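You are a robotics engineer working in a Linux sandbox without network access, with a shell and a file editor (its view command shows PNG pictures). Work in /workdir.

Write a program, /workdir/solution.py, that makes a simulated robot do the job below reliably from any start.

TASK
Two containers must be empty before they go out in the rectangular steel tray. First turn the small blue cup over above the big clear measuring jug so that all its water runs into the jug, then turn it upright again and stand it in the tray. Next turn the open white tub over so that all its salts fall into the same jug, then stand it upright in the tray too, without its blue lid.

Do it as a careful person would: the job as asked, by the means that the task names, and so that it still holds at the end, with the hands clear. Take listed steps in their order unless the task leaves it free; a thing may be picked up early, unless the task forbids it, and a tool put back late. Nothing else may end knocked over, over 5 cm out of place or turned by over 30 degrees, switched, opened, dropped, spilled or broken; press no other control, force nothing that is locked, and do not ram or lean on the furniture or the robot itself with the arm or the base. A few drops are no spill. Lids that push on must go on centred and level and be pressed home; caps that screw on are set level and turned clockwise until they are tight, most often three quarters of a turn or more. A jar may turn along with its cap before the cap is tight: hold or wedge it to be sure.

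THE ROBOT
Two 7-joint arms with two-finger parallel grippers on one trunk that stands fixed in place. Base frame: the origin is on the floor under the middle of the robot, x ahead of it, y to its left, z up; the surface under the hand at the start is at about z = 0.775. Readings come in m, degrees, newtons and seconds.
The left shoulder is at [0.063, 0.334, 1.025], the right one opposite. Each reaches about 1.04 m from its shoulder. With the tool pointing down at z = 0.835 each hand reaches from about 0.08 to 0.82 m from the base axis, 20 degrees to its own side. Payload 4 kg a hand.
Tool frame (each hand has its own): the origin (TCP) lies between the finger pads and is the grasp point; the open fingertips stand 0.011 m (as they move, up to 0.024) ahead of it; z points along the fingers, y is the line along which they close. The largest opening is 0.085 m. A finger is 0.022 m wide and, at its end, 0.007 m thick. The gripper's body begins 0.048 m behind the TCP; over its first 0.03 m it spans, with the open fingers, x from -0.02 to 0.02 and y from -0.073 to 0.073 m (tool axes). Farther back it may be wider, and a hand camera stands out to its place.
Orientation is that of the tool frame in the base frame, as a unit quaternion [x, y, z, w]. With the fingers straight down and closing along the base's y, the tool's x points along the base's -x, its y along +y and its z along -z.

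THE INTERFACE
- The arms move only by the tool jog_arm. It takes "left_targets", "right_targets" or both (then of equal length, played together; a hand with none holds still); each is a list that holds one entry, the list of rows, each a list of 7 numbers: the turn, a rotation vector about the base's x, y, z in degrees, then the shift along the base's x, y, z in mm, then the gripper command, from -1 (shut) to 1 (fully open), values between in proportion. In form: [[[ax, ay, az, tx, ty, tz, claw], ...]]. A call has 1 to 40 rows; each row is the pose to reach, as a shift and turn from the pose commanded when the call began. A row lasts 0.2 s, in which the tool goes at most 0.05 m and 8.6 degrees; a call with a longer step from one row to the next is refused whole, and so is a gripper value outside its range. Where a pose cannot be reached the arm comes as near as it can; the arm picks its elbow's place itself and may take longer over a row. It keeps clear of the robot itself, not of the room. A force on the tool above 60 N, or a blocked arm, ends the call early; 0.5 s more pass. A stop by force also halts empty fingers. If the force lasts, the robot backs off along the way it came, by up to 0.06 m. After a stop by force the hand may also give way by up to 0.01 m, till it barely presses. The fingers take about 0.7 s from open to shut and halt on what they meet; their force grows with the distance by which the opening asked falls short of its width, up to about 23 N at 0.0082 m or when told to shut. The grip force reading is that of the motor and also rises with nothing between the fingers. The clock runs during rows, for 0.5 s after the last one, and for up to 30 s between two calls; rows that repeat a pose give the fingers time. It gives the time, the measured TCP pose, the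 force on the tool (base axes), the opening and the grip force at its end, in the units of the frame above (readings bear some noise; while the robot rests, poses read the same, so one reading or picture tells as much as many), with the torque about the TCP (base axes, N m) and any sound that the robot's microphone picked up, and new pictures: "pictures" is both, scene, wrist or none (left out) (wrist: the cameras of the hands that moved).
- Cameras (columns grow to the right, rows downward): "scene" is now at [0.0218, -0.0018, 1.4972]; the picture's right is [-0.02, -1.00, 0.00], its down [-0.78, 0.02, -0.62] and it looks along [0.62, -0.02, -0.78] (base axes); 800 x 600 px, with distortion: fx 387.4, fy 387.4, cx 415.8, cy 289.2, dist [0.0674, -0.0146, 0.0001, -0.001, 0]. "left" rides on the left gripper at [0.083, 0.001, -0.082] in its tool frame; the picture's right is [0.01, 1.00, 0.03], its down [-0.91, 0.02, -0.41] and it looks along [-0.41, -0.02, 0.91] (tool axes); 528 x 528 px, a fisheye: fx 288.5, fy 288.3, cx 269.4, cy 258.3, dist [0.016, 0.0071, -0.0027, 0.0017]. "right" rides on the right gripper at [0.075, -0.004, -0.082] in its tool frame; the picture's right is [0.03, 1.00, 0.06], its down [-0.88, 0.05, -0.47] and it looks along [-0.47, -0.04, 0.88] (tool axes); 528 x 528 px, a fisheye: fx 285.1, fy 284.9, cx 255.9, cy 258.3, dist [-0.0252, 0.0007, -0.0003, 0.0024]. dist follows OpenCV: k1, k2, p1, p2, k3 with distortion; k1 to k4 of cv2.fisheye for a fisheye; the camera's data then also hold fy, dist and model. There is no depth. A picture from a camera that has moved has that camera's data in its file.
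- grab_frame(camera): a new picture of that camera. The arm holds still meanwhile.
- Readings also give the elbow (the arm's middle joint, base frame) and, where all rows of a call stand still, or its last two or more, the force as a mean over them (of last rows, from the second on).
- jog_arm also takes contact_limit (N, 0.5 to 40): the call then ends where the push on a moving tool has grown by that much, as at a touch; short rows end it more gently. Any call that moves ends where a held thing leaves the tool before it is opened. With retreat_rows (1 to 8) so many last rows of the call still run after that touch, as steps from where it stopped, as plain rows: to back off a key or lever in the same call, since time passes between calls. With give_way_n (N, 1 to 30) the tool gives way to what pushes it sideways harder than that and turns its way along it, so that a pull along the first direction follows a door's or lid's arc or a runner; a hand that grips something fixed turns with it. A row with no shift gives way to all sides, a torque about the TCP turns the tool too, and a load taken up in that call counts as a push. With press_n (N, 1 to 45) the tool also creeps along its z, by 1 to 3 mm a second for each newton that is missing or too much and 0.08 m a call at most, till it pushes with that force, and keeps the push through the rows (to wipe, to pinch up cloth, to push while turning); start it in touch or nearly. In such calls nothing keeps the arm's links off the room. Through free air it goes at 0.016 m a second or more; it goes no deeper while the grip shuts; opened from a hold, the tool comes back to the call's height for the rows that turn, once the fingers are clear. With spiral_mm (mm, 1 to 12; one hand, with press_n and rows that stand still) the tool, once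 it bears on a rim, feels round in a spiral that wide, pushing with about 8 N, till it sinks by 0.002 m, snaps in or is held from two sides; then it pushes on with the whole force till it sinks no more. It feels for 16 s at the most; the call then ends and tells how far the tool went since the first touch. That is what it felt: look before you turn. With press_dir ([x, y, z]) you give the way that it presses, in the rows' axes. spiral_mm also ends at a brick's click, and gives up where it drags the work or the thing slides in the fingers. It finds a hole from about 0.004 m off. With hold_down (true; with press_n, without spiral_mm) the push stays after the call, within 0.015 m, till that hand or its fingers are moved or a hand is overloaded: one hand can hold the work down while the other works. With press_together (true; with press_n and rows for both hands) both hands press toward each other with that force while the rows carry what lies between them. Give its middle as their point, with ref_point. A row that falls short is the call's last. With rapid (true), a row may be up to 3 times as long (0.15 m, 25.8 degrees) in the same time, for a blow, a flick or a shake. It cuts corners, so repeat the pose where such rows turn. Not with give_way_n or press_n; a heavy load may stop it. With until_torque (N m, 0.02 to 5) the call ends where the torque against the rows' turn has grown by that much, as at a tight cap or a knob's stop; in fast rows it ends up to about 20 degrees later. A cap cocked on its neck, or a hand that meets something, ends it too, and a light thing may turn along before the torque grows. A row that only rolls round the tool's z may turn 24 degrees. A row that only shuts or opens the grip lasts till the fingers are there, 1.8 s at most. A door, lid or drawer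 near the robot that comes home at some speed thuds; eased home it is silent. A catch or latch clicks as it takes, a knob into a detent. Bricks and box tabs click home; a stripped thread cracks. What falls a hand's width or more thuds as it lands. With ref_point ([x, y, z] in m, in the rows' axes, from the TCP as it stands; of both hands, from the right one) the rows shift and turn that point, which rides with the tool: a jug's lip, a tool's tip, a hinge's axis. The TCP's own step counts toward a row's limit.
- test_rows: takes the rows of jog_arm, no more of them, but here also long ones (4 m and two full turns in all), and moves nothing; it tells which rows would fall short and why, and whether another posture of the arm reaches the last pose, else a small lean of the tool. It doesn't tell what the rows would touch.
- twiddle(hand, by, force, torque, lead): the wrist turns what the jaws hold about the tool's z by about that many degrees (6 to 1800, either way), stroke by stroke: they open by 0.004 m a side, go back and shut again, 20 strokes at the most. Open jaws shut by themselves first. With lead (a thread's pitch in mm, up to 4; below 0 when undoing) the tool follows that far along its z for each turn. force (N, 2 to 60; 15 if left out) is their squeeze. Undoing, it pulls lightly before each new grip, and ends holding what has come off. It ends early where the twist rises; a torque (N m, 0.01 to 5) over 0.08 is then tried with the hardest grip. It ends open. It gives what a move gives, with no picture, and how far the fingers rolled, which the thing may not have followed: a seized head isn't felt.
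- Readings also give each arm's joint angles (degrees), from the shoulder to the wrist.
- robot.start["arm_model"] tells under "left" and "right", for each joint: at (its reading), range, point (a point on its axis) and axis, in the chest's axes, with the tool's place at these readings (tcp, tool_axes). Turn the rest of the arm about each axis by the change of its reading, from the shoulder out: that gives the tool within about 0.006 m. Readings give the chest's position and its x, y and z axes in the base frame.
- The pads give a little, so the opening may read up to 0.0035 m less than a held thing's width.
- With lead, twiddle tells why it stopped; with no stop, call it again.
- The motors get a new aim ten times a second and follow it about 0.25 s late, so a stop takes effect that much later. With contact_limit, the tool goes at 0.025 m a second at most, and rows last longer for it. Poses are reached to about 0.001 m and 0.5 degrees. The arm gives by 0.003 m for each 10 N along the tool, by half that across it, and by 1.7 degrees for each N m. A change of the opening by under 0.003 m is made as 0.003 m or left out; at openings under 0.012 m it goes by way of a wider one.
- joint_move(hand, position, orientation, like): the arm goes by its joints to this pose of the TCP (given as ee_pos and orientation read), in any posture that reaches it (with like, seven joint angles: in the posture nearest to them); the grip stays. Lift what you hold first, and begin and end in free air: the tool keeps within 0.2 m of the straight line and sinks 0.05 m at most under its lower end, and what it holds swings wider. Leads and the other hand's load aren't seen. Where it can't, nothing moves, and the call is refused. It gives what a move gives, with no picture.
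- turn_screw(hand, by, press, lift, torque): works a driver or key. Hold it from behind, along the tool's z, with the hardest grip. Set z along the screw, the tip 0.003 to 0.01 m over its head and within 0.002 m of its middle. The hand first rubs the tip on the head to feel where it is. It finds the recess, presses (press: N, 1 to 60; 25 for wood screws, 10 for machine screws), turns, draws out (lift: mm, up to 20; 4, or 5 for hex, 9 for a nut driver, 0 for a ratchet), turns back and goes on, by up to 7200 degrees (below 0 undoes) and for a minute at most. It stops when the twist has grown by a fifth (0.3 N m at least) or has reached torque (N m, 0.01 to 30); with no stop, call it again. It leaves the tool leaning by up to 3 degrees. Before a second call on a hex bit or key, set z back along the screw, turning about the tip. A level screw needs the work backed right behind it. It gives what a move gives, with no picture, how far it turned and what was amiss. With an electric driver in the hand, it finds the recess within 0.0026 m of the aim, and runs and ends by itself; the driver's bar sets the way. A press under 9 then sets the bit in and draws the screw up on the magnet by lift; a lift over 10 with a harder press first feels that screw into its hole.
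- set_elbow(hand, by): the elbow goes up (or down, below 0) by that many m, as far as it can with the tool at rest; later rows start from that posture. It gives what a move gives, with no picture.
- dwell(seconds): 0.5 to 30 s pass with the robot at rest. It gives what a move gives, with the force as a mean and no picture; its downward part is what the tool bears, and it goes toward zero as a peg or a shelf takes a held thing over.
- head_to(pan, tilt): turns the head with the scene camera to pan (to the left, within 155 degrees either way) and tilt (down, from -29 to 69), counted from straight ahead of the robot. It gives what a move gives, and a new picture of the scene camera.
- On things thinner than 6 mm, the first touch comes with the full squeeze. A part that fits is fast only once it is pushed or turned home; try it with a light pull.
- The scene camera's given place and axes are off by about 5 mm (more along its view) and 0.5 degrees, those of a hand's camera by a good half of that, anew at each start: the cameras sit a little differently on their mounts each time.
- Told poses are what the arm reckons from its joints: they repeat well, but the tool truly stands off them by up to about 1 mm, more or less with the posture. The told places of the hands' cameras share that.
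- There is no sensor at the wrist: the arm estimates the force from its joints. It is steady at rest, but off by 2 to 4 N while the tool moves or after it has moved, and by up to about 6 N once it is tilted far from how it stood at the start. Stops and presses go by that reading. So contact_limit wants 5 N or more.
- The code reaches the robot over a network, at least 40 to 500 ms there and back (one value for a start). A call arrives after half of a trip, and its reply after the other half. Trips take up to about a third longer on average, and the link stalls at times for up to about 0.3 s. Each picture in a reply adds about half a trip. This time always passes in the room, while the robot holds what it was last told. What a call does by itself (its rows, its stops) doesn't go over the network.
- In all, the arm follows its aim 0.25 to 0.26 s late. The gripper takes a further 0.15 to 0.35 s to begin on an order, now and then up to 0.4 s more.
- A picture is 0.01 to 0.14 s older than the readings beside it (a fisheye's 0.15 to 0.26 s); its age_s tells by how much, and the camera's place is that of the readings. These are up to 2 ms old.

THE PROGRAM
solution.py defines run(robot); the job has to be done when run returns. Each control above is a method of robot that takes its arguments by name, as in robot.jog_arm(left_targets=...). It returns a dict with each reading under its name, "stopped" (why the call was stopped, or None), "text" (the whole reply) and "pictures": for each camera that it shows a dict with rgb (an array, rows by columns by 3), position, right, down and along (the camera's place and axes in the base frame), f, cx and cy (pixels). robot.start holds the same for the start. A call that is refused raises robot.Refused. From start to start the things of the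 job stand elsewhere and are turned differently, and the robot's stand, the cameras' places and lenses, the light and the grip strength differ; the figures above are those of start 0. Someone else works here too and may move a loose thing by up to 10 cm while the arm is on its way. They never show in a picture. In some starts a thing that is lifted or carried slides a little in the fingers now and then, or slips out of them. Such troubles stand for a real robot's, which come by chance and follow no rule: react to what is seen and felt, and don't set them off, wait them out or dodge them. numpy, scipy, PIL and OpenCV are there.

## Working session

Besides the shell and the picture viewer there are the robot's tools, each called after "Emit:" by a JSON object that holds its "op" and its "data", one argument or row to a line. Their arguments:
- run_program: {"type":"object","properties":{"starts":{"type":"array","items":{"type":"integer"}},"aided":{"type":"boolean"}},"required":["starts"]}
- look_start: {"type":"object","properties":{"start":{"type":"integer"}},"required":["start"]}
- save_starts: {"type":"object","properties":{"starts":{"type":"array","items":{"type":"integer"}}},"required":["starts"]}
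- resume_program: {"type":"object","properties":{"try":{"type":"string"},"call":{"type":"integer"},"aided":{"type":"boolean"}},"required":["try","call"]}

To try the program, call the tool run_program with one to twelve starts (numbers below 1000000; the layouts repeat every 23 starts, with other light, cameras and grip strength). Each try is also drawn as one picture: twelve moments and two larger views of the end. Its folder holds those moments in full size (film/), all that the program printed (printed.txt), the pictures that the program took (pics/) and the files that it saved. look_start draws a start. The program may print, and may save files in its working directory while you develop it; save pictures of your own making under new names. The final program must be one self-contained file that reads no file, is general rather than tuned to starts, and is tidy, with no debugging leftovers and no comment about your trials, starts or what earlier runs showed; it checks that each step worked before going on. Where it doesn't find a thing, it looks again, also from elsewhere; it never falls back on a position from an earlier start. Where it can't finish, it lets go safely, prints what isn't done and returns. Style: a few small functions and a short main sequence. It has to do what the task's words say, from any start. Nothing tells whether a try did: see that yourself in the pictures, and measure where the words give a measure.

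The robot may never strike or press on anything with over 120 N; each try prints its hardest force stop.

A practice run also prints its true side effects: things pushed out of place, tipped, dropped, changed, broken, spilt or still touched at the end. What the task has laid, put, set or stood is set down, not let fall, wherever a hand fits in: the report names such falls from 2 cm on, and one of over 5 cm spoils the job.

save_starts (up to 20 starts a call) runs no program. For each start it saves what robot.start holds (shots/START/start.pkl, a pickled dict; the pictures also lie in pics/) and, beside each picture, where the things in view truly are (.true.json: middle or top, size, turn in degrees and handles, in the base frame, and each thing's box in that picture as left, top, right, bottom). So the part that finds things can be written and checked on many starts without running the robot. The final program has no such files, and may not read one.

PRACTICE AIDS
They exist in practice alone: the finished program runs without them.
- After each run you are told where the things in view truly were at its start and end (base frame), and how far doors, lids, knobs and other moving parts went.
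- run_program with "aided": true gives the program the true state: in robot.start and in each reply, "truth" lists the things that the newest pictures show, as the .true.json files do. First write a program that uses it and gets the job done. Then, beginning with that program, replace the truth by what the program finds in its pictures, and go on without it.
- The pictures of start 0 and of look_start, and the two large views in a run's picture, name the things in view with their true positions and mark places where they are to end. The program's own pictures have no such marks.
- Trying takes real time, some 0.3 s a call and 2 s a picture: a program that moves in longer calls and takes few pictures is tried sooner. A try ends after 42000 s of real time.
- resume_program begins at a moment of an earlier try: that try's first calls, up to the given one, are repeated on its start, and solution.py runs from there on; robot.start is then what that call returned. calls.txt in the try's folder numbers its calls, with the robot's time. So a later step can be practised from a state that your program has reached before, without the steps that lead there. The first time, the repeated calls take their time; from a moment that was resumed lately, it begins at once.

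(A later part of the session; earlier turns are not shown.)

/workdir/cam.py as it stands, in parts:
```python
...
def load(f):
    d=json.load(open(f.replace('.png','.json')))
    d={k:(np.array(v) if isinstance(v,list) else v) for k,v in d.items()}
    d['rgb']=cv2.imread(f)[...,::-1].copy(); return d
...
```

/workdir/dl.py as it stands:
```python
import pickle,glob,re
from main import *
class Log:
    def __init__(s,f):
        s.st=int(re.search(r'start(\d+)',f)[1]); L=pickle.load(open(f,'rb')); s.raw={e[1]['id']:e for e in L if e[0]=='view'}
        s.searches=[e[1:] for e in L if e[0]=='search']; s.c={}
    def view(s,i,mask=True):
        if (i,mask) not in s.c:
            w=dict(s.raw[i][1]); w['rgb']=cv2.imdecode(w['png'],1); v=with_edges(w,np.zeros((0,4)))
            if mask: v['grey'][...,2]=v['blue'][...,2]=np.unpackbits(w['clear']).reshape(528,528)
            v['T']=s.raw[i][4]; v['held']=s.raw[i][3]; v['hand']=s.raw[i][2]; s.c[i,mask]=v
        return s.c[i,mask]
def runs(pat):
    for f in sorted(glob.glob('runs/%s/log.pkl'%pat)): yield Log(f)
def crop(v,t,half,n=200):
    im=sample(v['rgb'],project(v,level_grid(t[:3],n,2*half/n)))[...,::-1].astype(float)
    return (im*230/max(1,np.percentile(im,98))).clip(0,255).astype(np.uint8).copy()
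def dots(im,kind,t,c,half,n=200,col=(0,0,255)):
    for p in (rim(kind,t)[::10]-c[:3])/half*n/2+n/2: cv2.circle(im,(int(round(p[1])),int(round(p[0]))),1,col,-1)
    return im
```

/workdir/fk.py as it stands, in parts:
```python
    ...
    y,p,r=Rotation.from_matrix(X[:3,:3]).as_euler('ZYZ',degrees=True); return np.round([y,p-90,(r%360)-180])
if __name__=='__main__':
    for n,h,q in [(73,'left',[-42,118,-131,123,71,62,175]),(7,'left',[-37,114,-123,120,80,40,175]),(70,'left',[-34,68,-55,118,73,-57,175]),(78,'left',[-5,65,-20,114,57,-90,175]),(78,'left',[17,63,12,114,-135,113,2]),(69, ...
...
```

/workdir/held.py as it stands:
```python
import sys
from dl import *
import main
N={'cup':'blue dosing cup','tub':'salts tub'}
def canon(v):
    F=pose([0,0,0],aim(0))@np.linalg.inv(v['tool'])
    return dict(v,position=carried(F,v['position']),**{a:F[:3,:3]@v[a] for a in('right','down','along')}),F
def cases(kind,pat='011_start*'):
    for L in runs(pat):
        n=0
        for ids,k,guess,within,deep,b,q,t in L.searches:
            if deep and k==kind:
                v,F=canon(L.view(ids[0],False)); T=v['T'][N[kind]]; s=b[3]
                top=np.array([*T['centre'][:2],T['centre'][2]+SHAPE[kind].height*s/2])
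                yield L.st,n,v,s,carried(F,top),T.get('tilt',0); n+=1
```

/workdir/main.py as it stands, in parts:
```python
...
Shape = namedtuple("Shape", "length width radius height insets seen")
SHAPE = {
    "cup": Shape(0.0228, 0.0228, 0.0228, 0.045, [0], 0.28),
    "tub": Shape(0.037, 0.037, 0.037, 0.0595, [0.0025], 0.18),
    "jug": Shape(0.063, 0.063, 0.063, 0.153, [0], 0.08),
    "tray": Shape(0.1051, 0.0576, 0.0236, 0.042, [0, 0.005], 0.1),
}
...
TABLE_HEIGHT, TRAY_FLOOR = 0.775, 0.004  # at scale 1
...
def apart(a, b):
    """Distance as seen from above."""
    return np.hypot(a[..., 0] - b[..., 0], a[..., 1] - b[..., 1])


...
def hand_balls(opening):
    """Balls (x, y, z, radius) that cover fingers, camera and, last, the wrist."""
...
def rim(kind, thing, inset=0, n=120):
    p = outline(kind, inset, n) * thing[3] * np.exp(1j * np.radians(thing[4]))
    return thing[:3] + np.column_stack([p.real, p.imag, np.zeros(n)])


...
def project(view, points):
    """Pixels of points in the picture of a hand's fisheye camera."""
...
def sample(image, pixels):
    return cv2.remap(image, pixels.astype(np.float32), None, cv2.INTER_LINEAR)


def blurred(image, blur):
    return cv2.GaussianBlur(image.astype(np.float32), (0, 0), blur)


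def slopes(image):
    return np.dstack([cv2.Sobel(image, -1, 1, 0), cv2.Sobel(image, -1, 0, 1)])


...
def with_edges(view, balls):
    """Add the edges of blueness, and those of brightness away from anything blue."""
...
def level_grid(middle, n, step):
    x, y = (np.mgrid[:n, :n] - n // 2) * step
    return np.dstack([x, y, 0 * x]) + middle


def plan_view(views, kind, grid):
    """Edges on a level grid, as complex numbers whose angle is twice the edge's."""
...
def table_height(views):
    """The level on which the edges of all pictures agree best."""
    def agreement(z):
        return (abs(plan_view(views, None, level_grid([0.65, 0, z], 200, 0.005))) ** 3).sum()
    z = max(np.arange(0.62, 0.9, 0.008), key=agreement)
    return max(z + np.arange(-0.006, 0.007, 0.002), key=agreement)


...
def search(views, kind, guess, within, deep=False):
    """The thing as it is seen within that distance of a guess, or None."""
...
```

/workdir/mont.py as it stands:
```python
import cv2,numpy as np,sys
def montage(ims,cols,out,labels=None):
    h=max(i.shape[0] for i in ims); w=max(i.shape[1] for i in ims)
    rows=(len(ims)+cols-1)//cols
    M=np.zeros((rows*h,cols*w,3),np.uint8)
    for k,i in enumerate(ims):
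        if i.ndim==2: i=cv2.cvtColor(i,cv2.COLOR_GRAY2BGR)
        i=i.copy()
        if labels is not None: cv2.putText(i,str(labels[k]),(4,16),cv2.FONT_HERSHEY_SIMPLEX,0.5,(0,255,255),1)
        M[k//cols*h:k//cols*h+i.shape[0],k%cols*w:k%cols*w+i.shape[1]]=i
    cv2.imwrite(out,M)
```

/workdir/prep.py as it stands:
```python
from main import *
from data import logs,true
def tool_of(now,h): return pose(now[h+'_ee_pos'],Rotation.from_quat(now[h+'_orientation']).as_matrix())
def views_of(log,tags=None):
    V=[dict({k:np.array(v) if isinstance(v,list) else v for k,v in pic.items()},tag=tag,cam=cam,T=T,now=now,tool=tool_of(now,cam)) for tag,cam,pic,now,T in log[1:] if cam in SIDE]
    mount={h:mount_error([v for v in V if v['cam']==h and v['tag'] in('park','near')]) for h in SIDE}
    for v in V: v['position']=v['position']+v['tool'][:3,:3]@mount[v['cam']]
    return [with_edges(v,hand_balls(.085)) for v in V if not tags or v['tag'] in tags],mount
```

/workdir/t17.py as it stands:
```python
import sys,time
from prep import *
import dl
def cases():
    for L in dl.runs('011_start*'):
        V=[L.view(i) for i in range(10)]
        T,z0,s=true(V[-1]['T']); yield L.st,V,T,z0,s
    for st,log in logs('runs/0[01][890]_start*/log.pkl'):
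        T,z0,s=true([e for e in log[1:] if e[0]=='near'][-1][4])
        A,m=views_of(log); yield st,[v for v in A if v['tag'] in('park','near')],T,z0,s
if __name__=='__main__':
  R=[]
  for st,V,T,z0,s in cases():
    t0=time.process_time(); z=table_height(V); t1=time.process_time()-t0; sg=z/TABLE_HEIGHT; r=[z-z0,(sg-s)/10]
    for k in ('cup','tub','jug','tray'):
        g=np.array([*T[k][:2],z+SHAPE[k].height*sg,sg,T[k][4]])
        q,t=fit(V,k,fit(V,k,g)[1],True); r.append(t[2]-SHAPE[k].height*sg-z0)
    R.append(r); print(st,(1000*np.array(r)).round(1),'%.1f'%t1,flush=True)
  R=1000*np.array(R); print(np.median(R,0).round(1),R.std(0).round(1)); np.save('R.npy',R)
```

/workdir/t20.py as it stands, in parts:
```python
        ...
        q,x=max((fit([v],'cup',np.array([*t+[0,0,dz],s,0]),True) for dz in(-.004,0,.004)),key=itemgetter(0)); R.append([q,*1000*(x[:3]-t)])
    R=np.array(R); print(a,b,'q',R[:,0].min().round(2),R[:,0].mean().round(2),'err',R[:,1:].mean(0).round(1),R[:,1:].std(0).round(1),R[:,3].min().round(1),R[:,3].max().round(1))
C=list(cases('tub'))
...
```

View /workdir/v/a.png

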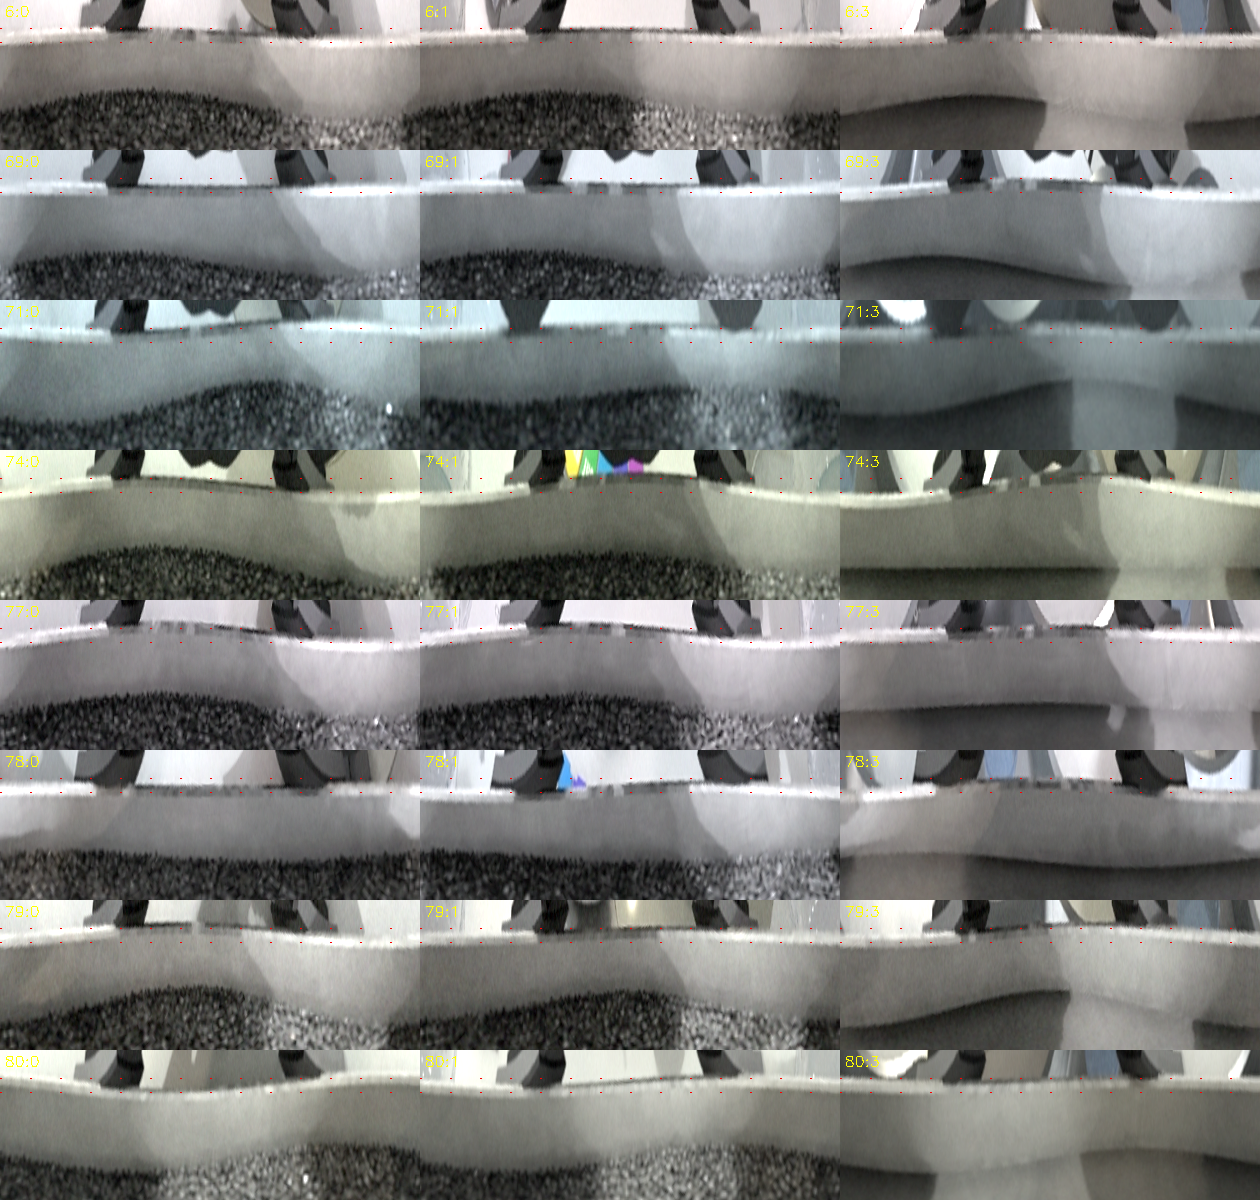

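```bash
cd /workdir && cat > t22.py <<'E'
from held import *
import time,inspect
src=inspect.getsource(main.rim_match)
C=list(cases('tub')); F=[]; _f=main.fit
def f2(*a,**k):
    r=_f(*a,**k); F.append(r); return r
main.fit=f2
for mode in('mean','max'):
  exec(src.replace('.mean(0)','.%s(0)'%mode),main.__dict__)
  for ins in ([0,.002],[-.0003,.0015],[0]):
    if mode=='max' and len(ins)==1: continue
    SHAPE['lip']=Shape(.037,.037,.037,0,ins,.1); R=[]; t0=time.process_time()
    for st,n,v,s,t,tilt in C:
        F.clear()
        for dz in(-.018,0): search([v],'lip',np.array([*t+[.002,0,dz],s,0]),.02,True)
        good=[f for f in F if abs(f[1][2]-t[2]-.001)<.008]; bad=[f[0] for f in F if abs(f[1][2]-t[2]-.001)>=.008]
        q,x=max(good,key=itemgetter(0)); R.append([q,max(bad),*1000*(x[:3]-t)])
    R=np.array(R); print(mode,ins,'q',R[:,0].min().round(2),R[:,0].mean().round(2),'bad',R[:,1].max().round(2),'margin',np.sort(R[:,0]-R[:,1])[:5].round(2),'err',R[:,2:].mean(0).round(1),R[:,2:].std(0).round(1),R[:,4].min().round(1),R[:,4].max().round(1),'%.2fs'%((time.process_time()-t0)/64))
E
python3 t22.py
```

```text
mean [0, 0.002] q 0.28 0.33 bad 0.37 margin [-0.09 -0.04 -0.04 -0.03  0.  ] err [-0.5 -0.  -1. ] [0.7 0.6 1.5] -3.5 2.2 0.69s
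mean [-0.0003, 0.0015] q 0.28 0.33 bad 0.38 margin [-0.09 -0.06 -0.06 -0.01  0.01] err [-0.6 -0.  -2.4] [0.6 0.6 1.4] -4.8 0.9 0.57s
mean [0] q 0.33 0.43 bad 0.48 margin [-0.11 -0.08 -0.05 -0.05 -0.01] err [-1.3 -0.1 -4.4] [1.  0.6 1.6] -6.8 -0.6 0.54s
max [0, 0.002] q 0.46 0.56 bad 0.54 margin [-0.02  0.01  0.02  0.02  0.03] err [-0.5 -0.  -1.1] [0.7 0.6 1.4] -3.5 2.2 0.78s
max [-0.0003, 0.0015] q 0.46 0.55 bad 0.59 margin [-0.02  0.    0.01  0.03  0.03] err [-0.6 -0.  -2.3] [0.7 0.6 1.4] -4.8 1.0 0.67s
```

```bash
cd /workdir && cat > t22.py <<'E'
from held import *
import time,inspect
C=list(cases('tub')); F=[]; _f=main.fit
def f2(*a,**k):
    r=_f(*a,**k); F.append(r); return r
main.fit=f2
def mk(bp,fl,ab):
    def edge_map(image):
        slope = slopes(image-blurred(image,bp) if bp else image)
        power = (slope ** 2).sum(2)
        local = cv2.dilate(power, np.ones((5, 5))) + fl * np.median(power) + ab**2
        return slope / np.sqrt(local)[..., None]
    return edge_map
if __name__=='__main__':
  for p in((3,3,1e-4),(0,20,1e-4),(0,3,.15),(0,3,.3)):
    main.edge_map=mk(*p)
    SHAPE['lip']=Shape(.037,.037,.037,0,[0,.002],.01); R=[]; t0=time.process_time()
    for st,n,v,s,t,tilt in C:
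        F.clear(); v=with_edges(v,np.zeros((0,4)))
        for dz in(-.018,0): search([v],'lip',np.array([*t+[.002,0,dz],s,0]),.02,True)
        good=[f for f in F if abs(f[1][2]-t[2]+.001)<.008]; bad=[f[0] for f in F if abs(f[1][2]-t[2]+.001)>=.008]
        q,x=max(good,key=itemgetter(0)); R.append([q,max(bad),*1000*(x[:3]-t)])
    R=np.array(R); print(p,'q',R[:,0].min().round(2),R[:,0].mean().round(2),'bad',R[:,1].max().round(2),'ratio',np.sort(R[:,0]/R[:,1])[:5].round(2),'err',R[:,2:].mean(0).round(1),R[:,2:].std(0).round(1),R[:,4].min().round(1),R[:,4].max().round(1),'%.2fs'%((time.process_time()-t0)/64))
E
python3 t22.py
```

```text
(3, 3, 0.0001) q 0.28 0.34 bad 0.24 ratio [1.46 1.47 1.74 1.81 1.85] err [-0.5 -0.  -0.9] [0.7 0.6 1.4] -3.3 2.4 0.56s
(0, 20, 0.0001) q 0.26 0.32 bad 0.24 ratio [1.15 1.27 1.29 1.32 1.4 ] err [-0.5 -0.  -1. ] [0.7 0.6 1.5] -3.5 2.3 0.59s
(0, 3, 0.15) q 0.27 0.33 bad 0.32 ratio [0.87 1.06 1.13 1.18 1.22] err [-0.5 -0.  -1. ] [0.7 0.6 1.5] -3.5 2.2 0.63s
(0, 3, 0.3) q 0.26 0.31 bad 0.22 ratio [1.16 1.31 1.33 1.45 1.52] err [-0.5 -0.  -1. ] [0.7 0.6 1.5] -3.5 2.2 0.48s
```

```bash
cd /workdir && cat > t23.py <<'E'
import sys,main,cv2
cv2.setNumThreads(1)
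from t17 import *
F=[]; _f=main.fit
def f2(*a,**k):
    r=_f(*a,**k); F.append(r); return r
main.fit=f2
bp=float(sys.argv[1]); _e=main.edge_map
if bp: main.edge_map=lambda im:_e(im-blurred(im,bp))
def marg(V,k,g,w,t):
    F.clear(); search(V,k,g,w)
    good=[f for f in F if apart(f[1],t)<.012]; bad=max([f[0] for f in F if apart(f[1],t)>=.012],default=0)
    q,x=max(good,key=itemgetter(0),default=(0,t+.012)); return q,bad,1000*apart(x,t)
R={}; Z=[]
for st,V,T,z0,s in cases():
    if len(V)<10 or len(Z)>=25 and 0: continue
    z=table_height(V); sg=z/TABLE_HEIGHT; Z.append(1000*(z-z0))
    for k in T: R.setdefault('survey '+k,[]).append((st,*marg(V,k,np.array([.55,0,z+SHAPE[k].height*sg,sg,0]),.58,T[k])))
for L in dl.runs('011_*'):
    for ids,k,g,w,deep,b,q,t in L.searches:
        if len(ids)==1 and not deep: R.setdefault('near %s %s'%(k,L.raw[ids[0]][3]),[]).append((L.st,*marg([L.view(ids[0])],k,g,w,t[0])))
print('bp',bp,len(Z),'table',np.mean(Z).round(1),np.std(Z).round(1),min(Z).round(1),max(Z).round(1))
for k,r in R.items():
    r=np.array(r); ra=r[:,1]/(r[:,2]+1e-3); o=np.argsort(ra)[:4]
    print(k,'q',np.sort(r[:,1])[:3].round(2),np.median(r[:,1]).round(2),'bad',r[:,2].max().round(2),'ratio',ra[o].round(2),r[o,0].astype(int),'err',r[:,3].mean().round(1),r[:,3].max().round(1))
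E
export OMP_NUM_THREADS=1 OPENBLAS_NUM_THREADS=1; (python3 t23.py 0 > a.txt 2>&1 &) ; python3 t23.py 3 > b.txt 2>&1; sleep 5; cat a.txt b.txt
```

```text
bp 0.0 24 table 1.0 1.8 -2.0 5.0
survey jug q [0.09 0.12 0.14] 0.2 bad 0.11 ratio [1.46 1.82 1.94 2.1 ] [30 27 74 71] err 1.8 6.6
survey cup q [0.41 0.48 0.49] 0.56 bad 0.22 ratio [2.4  2.68 2.74 2.83] [73 34 24 69] err 1.6 3.5
survey tub q [0.23 0.24 0.27] 0.43 bad 0.18 ratio [1.53 1.76 1.93 1.98] [69 26 72 78] err 1.8 4.4
survey tray q [0.25 0.26 0.26] 0.3 bad 0.24 ratio [1.42 1.45 1.46 1.47] [42 77 26 28] err 1.9 4.8
near cup None q [0.41 0.44 0.44] 0.78 bad 0.22 ratio [2.72 3.01 3.03 3.11] [ 6 71 79 79] err 1.1 3.2
near jug cup q [0.13 0.14 0.14] 0.21 bad 0.14 ratio [1.26 1.33 1.74 1.95] [69 69 73 79] err 2.1 6.0
near tray cup q [0.18 0.19 0.2 ] 0.3 bad 0.23 ratio [0.91 1.01 1.37 1.42] [79 79 79 78] err 2.3 4.7
near tub None q [0.19 0.23 0.25] 0.38 bad 0.37 ratio [0.79 1.12 1.16 1.19] [71  6 79 80] err 2.0 9.0
near jug tub q [0.1  0.1  0.12] 0.18 bad 0.12 ratio [0.83 0.89 2.07 2.24] [69 69 69 77] err 2.5 5.6
near tray tub q [0.11 0.12 0.12] 0.2 bad 0.13 ratio [1.23 1.4  1.47 1.48] [77 78 71 71] err 2.3 4.9
bp 3.0 24 table 16.8 53.0 -3.0 198.0
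survey jug q [0. 0. 0.] 0.13 bad 0.11 ratio [0.   0.   0.   0.95] [27 34 33 37] err 4.2 17.0
survey cup q [0.   0.   0.26] 0.45 bad 0.15 ratio [0.   0.   2.85 2.95] [33 34 78 24] err 3.0 17.0
survey tub q [0.   0.   0.18] 0.34 bad 0.17 ratio [0.   0.   1.82 2.12] [33 34 78 73] err 3.5 17.0
survey tray q [0.   0.   0.19] 0.25 bad 0.18 ratio [0.   0.   1.54 1.71] [33 34 30 74] err 3.3 17.0
near cup None q [0.27 0.28 0.31] 0.66 bad 0.12 ratio [4.01 5.79 5.84 5.9 ] [79 79 72  6] err 1.1 2.8
near jug cup q [0.09 0.1  0.1 ] 0.17 bad 0.1 ratio [1.79 1.83 2.32 2.34] [69 69 73 73] err 1.9 5.9
near tray cup q [0.16 0.16 0.16] 0.23 bad 0.2 ratio [1.07 1.44 1.45 1.55] [79 78 79 77] err 1.8 4.8
near tub None q [0.17 0.19 0.2 ] 0.27 bad 0.23 ratio [1.17 1.24 2.6  3.19] [80 71 77 71] err 1.7 4.5
near jug tub q [0.08 0.08 0.08] 0.13 bad 0.09 ratio [1.06 1.3  1.62 2.02] [69 69 74 74] err 2.5 5.6
near tray tub q [0.09 0.1  0.1 ] 0.15 bad 0.12 ratio [1.32 1.41 1.52 1.73] [74 79 79 79] err 2.4 6.4
```

```bash
cd /workdir && cat > t24.py <<'E'
import sys,main,cv2,pickle
cv2.setNumThreads(1)
from t17 import *
k=float(sys.argv[1]); _e=main.edge_map
if k: main.edge_map=lambda im:_e(im-k*blurred(im,4))
zs=np.arange(0.62,0.9,0.008); out=[]
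for st,V,T,z0,s in cases():
    a=np.array([(abs(plan_view(V,None,level_grid([0.65,0,z],200,0.005)))**3).sum() for z in zs]); out.append((st,len(V),z0,a))
pickle.dump(out,open('agree%s.pkl'%sys.argv[1],'wb'))
E
export OMP_NUM_THREADS=1 OPENBLAS_NUM_THREADS=1; python3 t24.py 0 & python3 t24.py 0.7; wait; cat > t25.py <<'E'
import pickle,numpy as np
zs=np.arange(0.62,0.9,0.008)
for k in('0','0.7'):
    O=pickle.load(open('agree%s.pkl'%k,'rb'))
    for name,f in(('raw',lambda a:a),('prom1',lambda a:np.r_[0,np.log(a[1:-1])-(np.log(a[2:])+np.log(a[:-2]))/2,0]),('prom2',lambda a:np.r_[0,0,np.log(a[2:-2])-(np.log(a[4:])+np.log(a[:-4]))/2,0,0]),('prom3',lambda a:np.r_[0,0,0,np.log(a[3:-3])-(np.log(a[6:])+np.log(a[:-6]))/2,0,0,0]),('below',lambda a:np.r_[0,0,0,np.log(a[3:]/a[:-3])])):
        r=[(f(a)[abs(zs-z0)<.009].max()/f(a)[abs(zs-z0)>.02].max(),st) for st,n,z0,a in O]
        print(k,name,[(round(float(x),2),s) for x,s in sorted(r)[:6]])
print([ (z0,a.round()) for st,n,z0,a in O if st==33])
E
python3 t25.py
```

```text
0 raw [(1.17, 8), (1.18, 33), (1.23, 7), (1.24, 30), (1.24, 71), (1.24, 69)]
0 prom1 [(0.87, 36), (0.93, 12), (0.96, 57), (1.02, 7), (1.11, 16), (1.13, 0)]
0 prom2 [(1.44, 0), (1.81, 36), (1.91, 19), (2.01, 7), (2.11, 4), (2.45, 8)]
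0 prom3 [(1.83, 19), (2.21, 0), (2.34, 27), (2.75, 8), (3.0, 12), (3.04, 4)]
0 below [(1.05, 19), (1.06, 27), (1.09, 0), (1.14, 30), (1.2, 73), (1.21, 36)]
0.7 raw [(1.0, 34), (1.01, 33), (1.15, 69), (1.15, 8), (1.16, 71), (1.17, 29)]
0.7 prom1 [(0.61, 57), (0.62, 7), (0.65, 36), (0.71, 12), (0.8, 0), (0.95, 16)]
0.7 prom2 [(1.02, 0), (1.15, 7), (1.31, 36), (1.44, 19), (1.91, 4), (1.92, 27)]
0.7 prom3 [(1.51, 19), (1.68, 0), (1.71, 27), (2.29, 12), (2.35, 4), (2.55, 16)]
0.7 below [(0.84, 27), (0.87, 0), (0.91, 73), (0.92, 19), (0.96, 18), (1.0, 36)]
[(0.7, array([ 54.,  55.,  59.,  74.,  73.,  82.,  94., 104., 112., 139., 175.,
       149., 138., 133., 123., 117., 104., 102.,  99., 101.,  97.,  96.,
        96.,  96., 100., 105., 114., 118., 127., 130., 136., 143., 153.,
       156., 174.], dtype=float32))]
```

```bash
cd /workdir && sed -i 's/np.arange(0.62, 0.9, 0.008)/np.arange(0.63, 0.86, 0.008)/' main.py && sed -i 's/if bp: main.edge_map=lambda im:_e(im-blurred(im,bp))/if bp: main.edge_map=lambda im:_e(im-bp*blurred(im,4))/' t23.py && export OMP_NUM_THREADS=1 OPENBLAS_NUM_THREADS=1; python3 t23.py 0.6 > a.txt 2>&1 & python3 t23.py 0.85 > b.txt 2>&1; wait; cat a.txt b.txt; sed -i 's/image-blurred(image,bp) if bp/image-bp*blurred(image,4) if bp/; s/for p in((3,3,1e-4).*/for p in((.6,3,1e-4),(.85,3,1e-4)):/' t22.py; python3 t22.py
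```

```text
bp 0.6 24 table 1.0 1.9 -2.0 5.0
survey jug q [0.08 0.11 0.11] 0.17 bad 0.11 ratio [1.03 1.57 1.66 1.77] [30 37 27 34] err 1.9 6.6
survey cup q [0.35 0.41 0.41] 0.51 bad 0.18 ratio [2.69 2.83 2.88 3.15] [73 24 71 69] err 1.6 4.0
survey tub q [0.22 0.22 0.25] 0.4 bad 0.17 ratio [1.99 2.17 2.26 2.53] [26 78 72  6] err 2.1 7.4
survey tray q [0.22 0.23 0.24] 0.28 bad 0.21 ratio [1.53 1.6  1.62 1.64] [30 42 77 73] err 2.0 4.9
near cup None q [0.31 0.34 0.38] 0.74 bad 0.15 ratio [3.18 3.51 4.09 4.11] [ 6 79 79 74] err 1.1 3.1
near jug cup q [0.12 0.12 0.12] 0.2 bad 0.13 ratio [1.54 1.69 2.18 2.41] [69 69 74 78] err 2.0 5.9
near tray cup q [0.19 0.19 0.19] 0.28 bad 0.23 ratio [1.06 1.22 1.56 1.56] [79 79 71 71] err 2.0 4.7
near tub None q [0.16 0.2  0.2 ] 0.31 bad 0.32 ratio [0.82 0.9  1.19 1.24] [80 71 77  6] err 1.9 8.0
near jug tub q [0.1  0.11 0.11] 0.16 bad 0.1 ratio [1.11 1.26 2.36 2.54] [69 69 74 78] err 2.5 5.5
near tray tub q [0.1  0.11 0.11] 0.18 bad 0.13 ratio [1.4  1.48 1.55 1.57] [78 74 79 79] err 2.3 5.0
bp 0.85 24 table 1.2 2.1 -2.0 7.0
survey jug q [0.  0.1 0.1] 0.15 bad 0.12 ratio [0.   0.91 1.   1.25] [27 30 24 72] err 2.6 17.0
survey cup q [0.32 0.36 0.38] 0.49 bad 0.16 ratio [2.87 2.98 2.99 3.38] [78 24 71 73] err 1.7 4.0
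survey tub q [0.18 0.24 0.24] 0.37 bad 0.18 ratio [1.64 2.01 2.2  2.29] [78 73 26  6] err 2.4 7.4
survey tray q [0.21 0.22 0.23] 0.27 bad 0.18 ratio [1.54 1.6  1.7  1.72] [30 77 74 73] err 2.2 5.8
near cup None q [0.28 0.28 0.35] 0.71 bad 0.13 ratio [3.55 3.62 3.74 3.9 ] [ 6 79 77 74] err 1.1 3.0
near jug cup q [0.11 0.11 0.11] 0.19 bad 0.12 ratio [1.66 1.81 2.2  2.23] [69 69 78 73] err 1.9 5.9
near tray cup q [0.18 0.18 0.18] 0.25 bad 0.22 ratio [1.02 1.53 1.55 1.58] [79 71 77 78] err 1.9 4.8
near tub None q [0.12 0.2  0.2 ] 0.28 bad 0.29 ratio [0.76 1.01 1.24 1.52] [80 71 77  6] err 1.8 9.3
near jug tub q [0.09 0.1  0.1 ] 0.15 bad 0.09 ratio [1.16 1.39 1.82 2.05] [69 69 74 74] err 2.4 5.6
near tray tub q [0.1  0.11 0.11] 0.17 bad 0.13 ratio [1.38 1.55 1.55 1.55] [74 77 79 79] err 2.2 4.8
(0.6, 3, 0.0001) q 0.28 0.35 bad 0.24 ratio [1.39 1.43 1.44 1.47 1.54] err [-0.5  0.  -1.1] [0.7 0.6 1.4] -3.4 2.4 0.58s
(0.85, 3, 0.0001) q 0.28 0.35 bad 0.25 ratio [1.42 1.44 1.58 1.74 1.76] err [-0.5  0.  -0.9] [0.7 0.6 1.4] -3.3 2.4 0.64s
```

```bash
cd /workdir && cat > t26.py <<'E'
import sys,main,cv2
from dl import *
F=[]; _f=main.fit
def f2(*a,**k):
    r=_f(*a,**k); F.append(r); return r
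main.fit=f2
_e=main.edge_map
def marg(V,k,g,w,t):
    F.clear(); search(V,k,g,w)
    good=[f for f in F if apart(f[1],t)<.012]; bad=max([f[0] for f in F if apart(f[1],t)>=.012],default=0)
    q,x=max(good,key=itemgetter(0),default=(0,t+.012)); return q,bad,1000*apart(x,t)
for L in runs('011_*'):
    for ids,k,g,w,deep,b,q,t in L.searches:
        if len(ids)==1 and not deep and k=='tub':
            v=L.view(ids[0]); line='%d:%d h%.2f'%(L.st,ids[0],v['position'][2]-g[2])
            if line[-5:]==globals().get('last'): continue
            last=line[-5:]
            for bp in(0,.8):
                main.edge_map=lambda im:_e(im-bp*blurred(im,4)); u=with_edges(v,hand_balls(.085))
                for ins in([.0025],[.002],[0,.002]):
                    SHAPE['tub']=SHAPE['tub']._replace(insets=ins); line+=' |%.2f %.2f %3.1f'%marg([u],k,g,w,t[0])
            print(line.replace('0.','.'))
E
python3 t26.py
```

```text
6:24 h.27 |.47 .09 1.2 |.31 .00 .9 |.24 .00 6.5 |.42 .00 1.2 |.24 .00 .9 |.21 .00 1.0
6:25 h.16 |.58 .15 1.4 |.43 .16 1.6 |.35 .15 1.5 |.45 .00 1.4 |.41 .00 1.5 |.34 .00 1.5
6:38 h.25 |.23 .20 1.5 |.29 .19 1.6 |.21 .18 1.3 |.21 .14 1.4 |.27 .13 1.4 |.20 .00 1.2
69:25 h.15 |.60 .15 1.3 |.42 .18 1.0 |.24 .24 1.0 |.55 .11 1.2 |.39 .13 1.0 |.26 .11 1.0
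69:46 h.24 |.25 .14 1.0 |.31 .15 1.8 |.23 .14 .8 |.26 .10 .6 |.30 .11 1.2 |.23 .00 .6
71:24 h.27 |.52 .13 .3 |.46 .12 .4 |.26 .10 .8 |.46 .10 .4 |.40 .10 .4 |.24 .00 .6
71:25 h.17 |.44 .12 1.0 |.58 .13 1.0 |.31 .15 1.2 |.26 .08 1.0 |.48 .09 1.0 |.27 .09 1.0
71:38 h.27 |.29 .37 3.4 |.27 .35 1.0 |.20 .28 .7 |.29 .30 3.2 |.27 .28 .7 |.20 .18 .7
74:24 h.26 |.53 .00 2.0 |.31 .00 1.0 |.26 .00 1.6 |.48 .00 2.0 |.38 .00 1.8 |.27 .00 1.8
74:25 h.15 |.34 .00 2.5 |.51 .00 1.8 |.34 .00 1.7 |.23 .00 2.5 |.42 .00 1.9 |.28 .00 1.8
74:38 h.24 |.26 .21 2.7 |.30 .22 3.4 |.22 .19 1.6 |.25 .10 2.4 |.30 .12 3.2 |.21 .00 1.6
77:24 h.26 |.44 .13 1.8 |.40 .12 1.8 |.24 .00 .5 |.42 .10 1.7 |.38 .09 1.9 |.23 .00 1.8
77:25 h.16 |.33 .00 2.2 |.48 .00 1.8 |.33 .00 1.7 |.22 .00 2.1 |.39 .00 1.7 |.29 .00 1.8
77:38 h.24 |.25 .19 2.7 |.30 .18 2.7 |.21 .15 2.4 |.23 .19 2.8 |.29 .18 2.6 |.20 .13 2.3
78:24 h.26 |.29 .00 1.7 |.24 .00 1.1 |.19 .00 1.3 |.23 .00 1.9 |.20 .00 2.2 |.18 .00 4.1
78:25 h.15 |.38 .00 1.4 |.27 .00 2.0 |.16 .00 1.9 |.31 .00 1.4 |.23 .00 2.1 |.19 .00 3.7
79:28 h.26 |.54 .16 1.4 |.51 .15 1.3 |.30 .10 .8 |.50 .11 1.3 |.49 .10 1.2 |.27 .00 1.1
79:29 h.16 |.33 .00 1.7 |.46 .00 .7 |.33 .00 .5 |.22 .00 1.5 |.35 .00 .6 |.27 .00 .4
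79:42 h.24 |.19 .16 2.1 |.27 .16 1.8 |.22 .13 1.7 |.21 .10 2.2 |.25 .11 1.7 |.21 .00 1.6
80:24 h.26 |.70 .12 1.9 |.57 .11 2.0 |.32 .00 1.8 |.63 .00 1.8 |.50 .00 1.9 |.29 .00 1.8
80:25 h.15 |.66 .00 2.1 |.54 .00 2.3 |.34 .00 2.1 |.65 .00 2.1 |.54 .00 2.2 |.35 .00 2.2
80:38 h.26 |.25 .21 9.0 |.24 .24 9.0 |.27 .00 5.0 |.13 .17 9.4 |.20 .14 5.1 |.28 .00 6.2
```

```bash
cd /workdir && cat > t27.py <<'E'
from held import *
from mont import montage
ims=[];lab=[]
for st,n,v,s,t,tilt in cases('cup'):
    if n not in(1,2): continue
    x=search([v],'cup',np.array([*t,s,0]),.02,True); c=x-[0,0,.75*.045*s,0,0]
    ims.append(crop(v,c,.03*s,240)); lab.append('%d:%d'%(st,n))
montage(ims,6,'v/a.png',lab)
E
python3 t27.py
```

```text
(no output)
```

View /workdir/v/a.png

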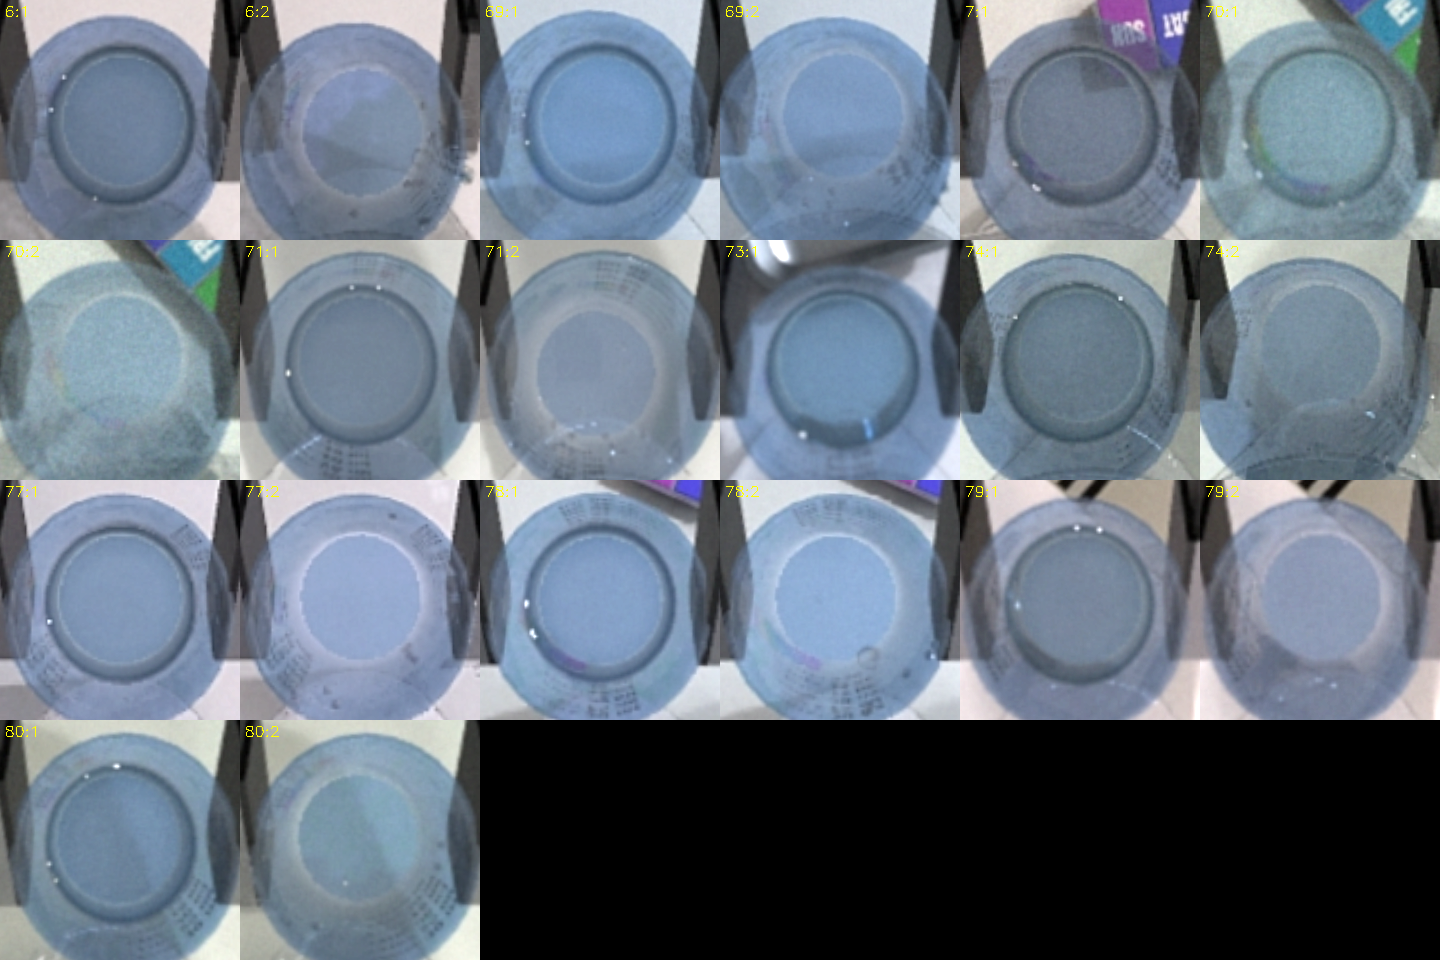

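```bash
cd /workdir && cat > t28.py <<'E'
from held import *
def cont(view,kind,thing,rr,b):
    grey = blurred(view["rgb"].mean(2) + 1, b)
    low = thing - [0, 0, 0.75 * SHAPE[kind].height * thing[3], 0, 0]
    rings = np.array([rim(kind, low * [1, 1, 1, part, 1]) for part in np.linspace(*rr)])
    return np.median(sample(1 - grey / blurred(grey, 4), project(view, rings)).max(0))
for kind in('cup','tub'):
    C=[(st,n,v,search([v],'cup',np.array([*t,s,0]),.02,True) if kind=='cup' else np.array([*t,s,0])) for st,n,v,s,t,tilt in cases(kind) if n<3]
    for rr,b in(((.7,.88),1),((.7,.88),1.5),((.72,.85),1.5)):
        print(kind,rr,b,' '.join(('| ' if n==0 else '')+'%d'%(1000*cont(v,kind,x,rr,b)) for st,n,v,x in C))
E
python3 t28.py
```

```text
cup (0.7, 0.88) 1 | 129 193 22 | 120 160 18 | 134 175 | 93 123 17 | 111 138 20 | 142 | 86 143 | 149 158 26 | 120 178 18 | 99 196 19 | 105 135 13 | 126 147 17
cup (0.7, 0.88) 1.5 | 89 149 14 | 90 130 13 | 99 136 | 74 95 13 | 81 107 17 | 104 | 71 118 | 115 117 21 | 84 133 13 | 70 153 13 | 68 102 4 | 95 116 12
cup (0.72, 0.85) 1.5 | 90 148 11 | 85 130 12 | 93 132 | 63 90 9 | 78 106 14 | 102 | 59 114 | 115 116 15 | 84 133 10 | 70 153 12 | 69 102 1 | 95 115 9
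tub (0.7, 0.88) 1 | 388 364 335 | 343 338 354 | 305 344 350 | 402 386 398 | 418 403 398 | 431 393 375 | 343 394 368 | 311 314 320
tub (0.7, 0.88) 1.5 | 304 297 287 | 272 273 303 | 258 296 297 | 304 320 332 | 345 311 327 | 342 326 307 | 280 289 316 | 233 232 265
tub (0.72, 0.85) 1.5 | 277 269 287 | 249 214 271 | 228 265 286 | 249 306 308 | 267 265 277 | 339 327 307 | 215 260 300 | 191 216 259
```

```bash
cd /workdir && cat > t29.py <<'E'
import sys,main,cv2
cv2.setNumThreads(1)
from t17 import *
F=[]; _f=main.fit
def f2(*a,**k):
    r=_f(*a,**k); F.append(r); return r
main.fit=f2
def marg(V,k,g,w,t):
    F.clear(); search(V,k,g,w)
    good=[f for f in F if apart(f[1],t)<.012]; bad=max([f[0] for f in F if apart(f[1],t)>=.03],default=0)
    q,x=max(good,key=itemgetter(0),default=(0,t+.012)); return q,bad,1000*apart(x,t)
R={}; k='tub'
for st,V,T,z0,s in cases():
    if len(V)<10: continue
    z=table_height(V); sg=z/TABLE_HEIGHT
    for ins in([.0022],[0,.002],[0,.002,.0025]):
        SHAPE[k]=SHAPE[k]._replace(insets=ins); R.setdefault(str(ins),[]).append((st,*marg(V,k,np.array([.55,0,z+SHAPE[k].height*sg,sg,0]),.58,T[k])))
for k,r in R.items():
    r=np.array(r); ra=r[:,1]/(r[:,2]+1e-3); o=np.argsort(ra)[:4]
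    print(k,'q',np.sort(r[:,1])[:3].round(2),np.median(r[:,1]).round(2),'bad',r[:,2].max().round(2),'ratio',ra[o].round(2),r[o,0].astype(int),'err',r[:,3].mean().round(1),r[:,3].max().round(1))
E
export OMP_NUM_THREADS=1 OPENBLAS_NUM_THREADS=1; python3 t29.py > a.txt & 
sed -i 's/for p in((.6,3,1e-4).*/for p,ins in(((.7,3,1e-4),[.0022]),((.7,3,1e-4),[0,.002,.0025])):/; s/0,\[0,.002\],.01/0,ins,.01/' t22.py; python3 t22.py; sed -i "s/for kind in('cup','tub')/for kind in('tub',)/; s/for rr,b in.*/for rr,b in(((.1,.5),1),((.4,.6),1),((.5,.65),1)):/" t28.py; python3 t28.py; wait; cat a.txt
```

```text
(0.7, 3, 0.0001) q 0.38 0.45 bad 0.28 ratio [1.5  1.83 1.85 1.85 1.86] err [-1. -0.  1.] [1.  0.6 2.4] -2.0 6.7 0.43s
(0.7, 3, 0.0001) q 0.29 0.33 bad 0.27 ratio [1.31 1.52 1.62 1.72 1.73] err [-0.5  0.  -0.1] [0.8 0.6 2.2] -2.9 7.0 0.48s
tub (0.1, 0.5) 1 | 353 339 37 | 335 321 35 | 270 276 47 | 352 422 61 | 358 327 29 | 318 327 37 | 331 344 42 | 260 264 32
tub (0.4, 0.6) 1 | 265 244 15 | 288 252 19 | 207 196 27 | 285 297 47 | 262 238 13 | 257 258 31 | 250 276 27 | 204 214 18
tub (0.5, 0.65) 1 | 219 179 12 | 258 243 16 | 196 167 13 | 261 235 30 | 220 216 7 | 209 234 13 | 232 259 15 | 200 190 13
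[0.0022] q [0.23 0.24 0.27] 0.4 bad 0.16 ratio [1.98 2.22 2.49 2.5 ] [69 78 72 24] err 1.8 5.0
[0, 0.002] q [0.2  0.2  0.21] 0.28 bad 0.16 ratio [1.63 1.7  1.76 1.81] [30 69  6  7] err 1.8 4.2
[0, 0.002, 0.0025] q [0.22 0.22 0.23] 0.31 bad 0.16 ratio [1.85 2.04 2.05 2.1 ] [69 30 78  7] err 1.6 3.0
```

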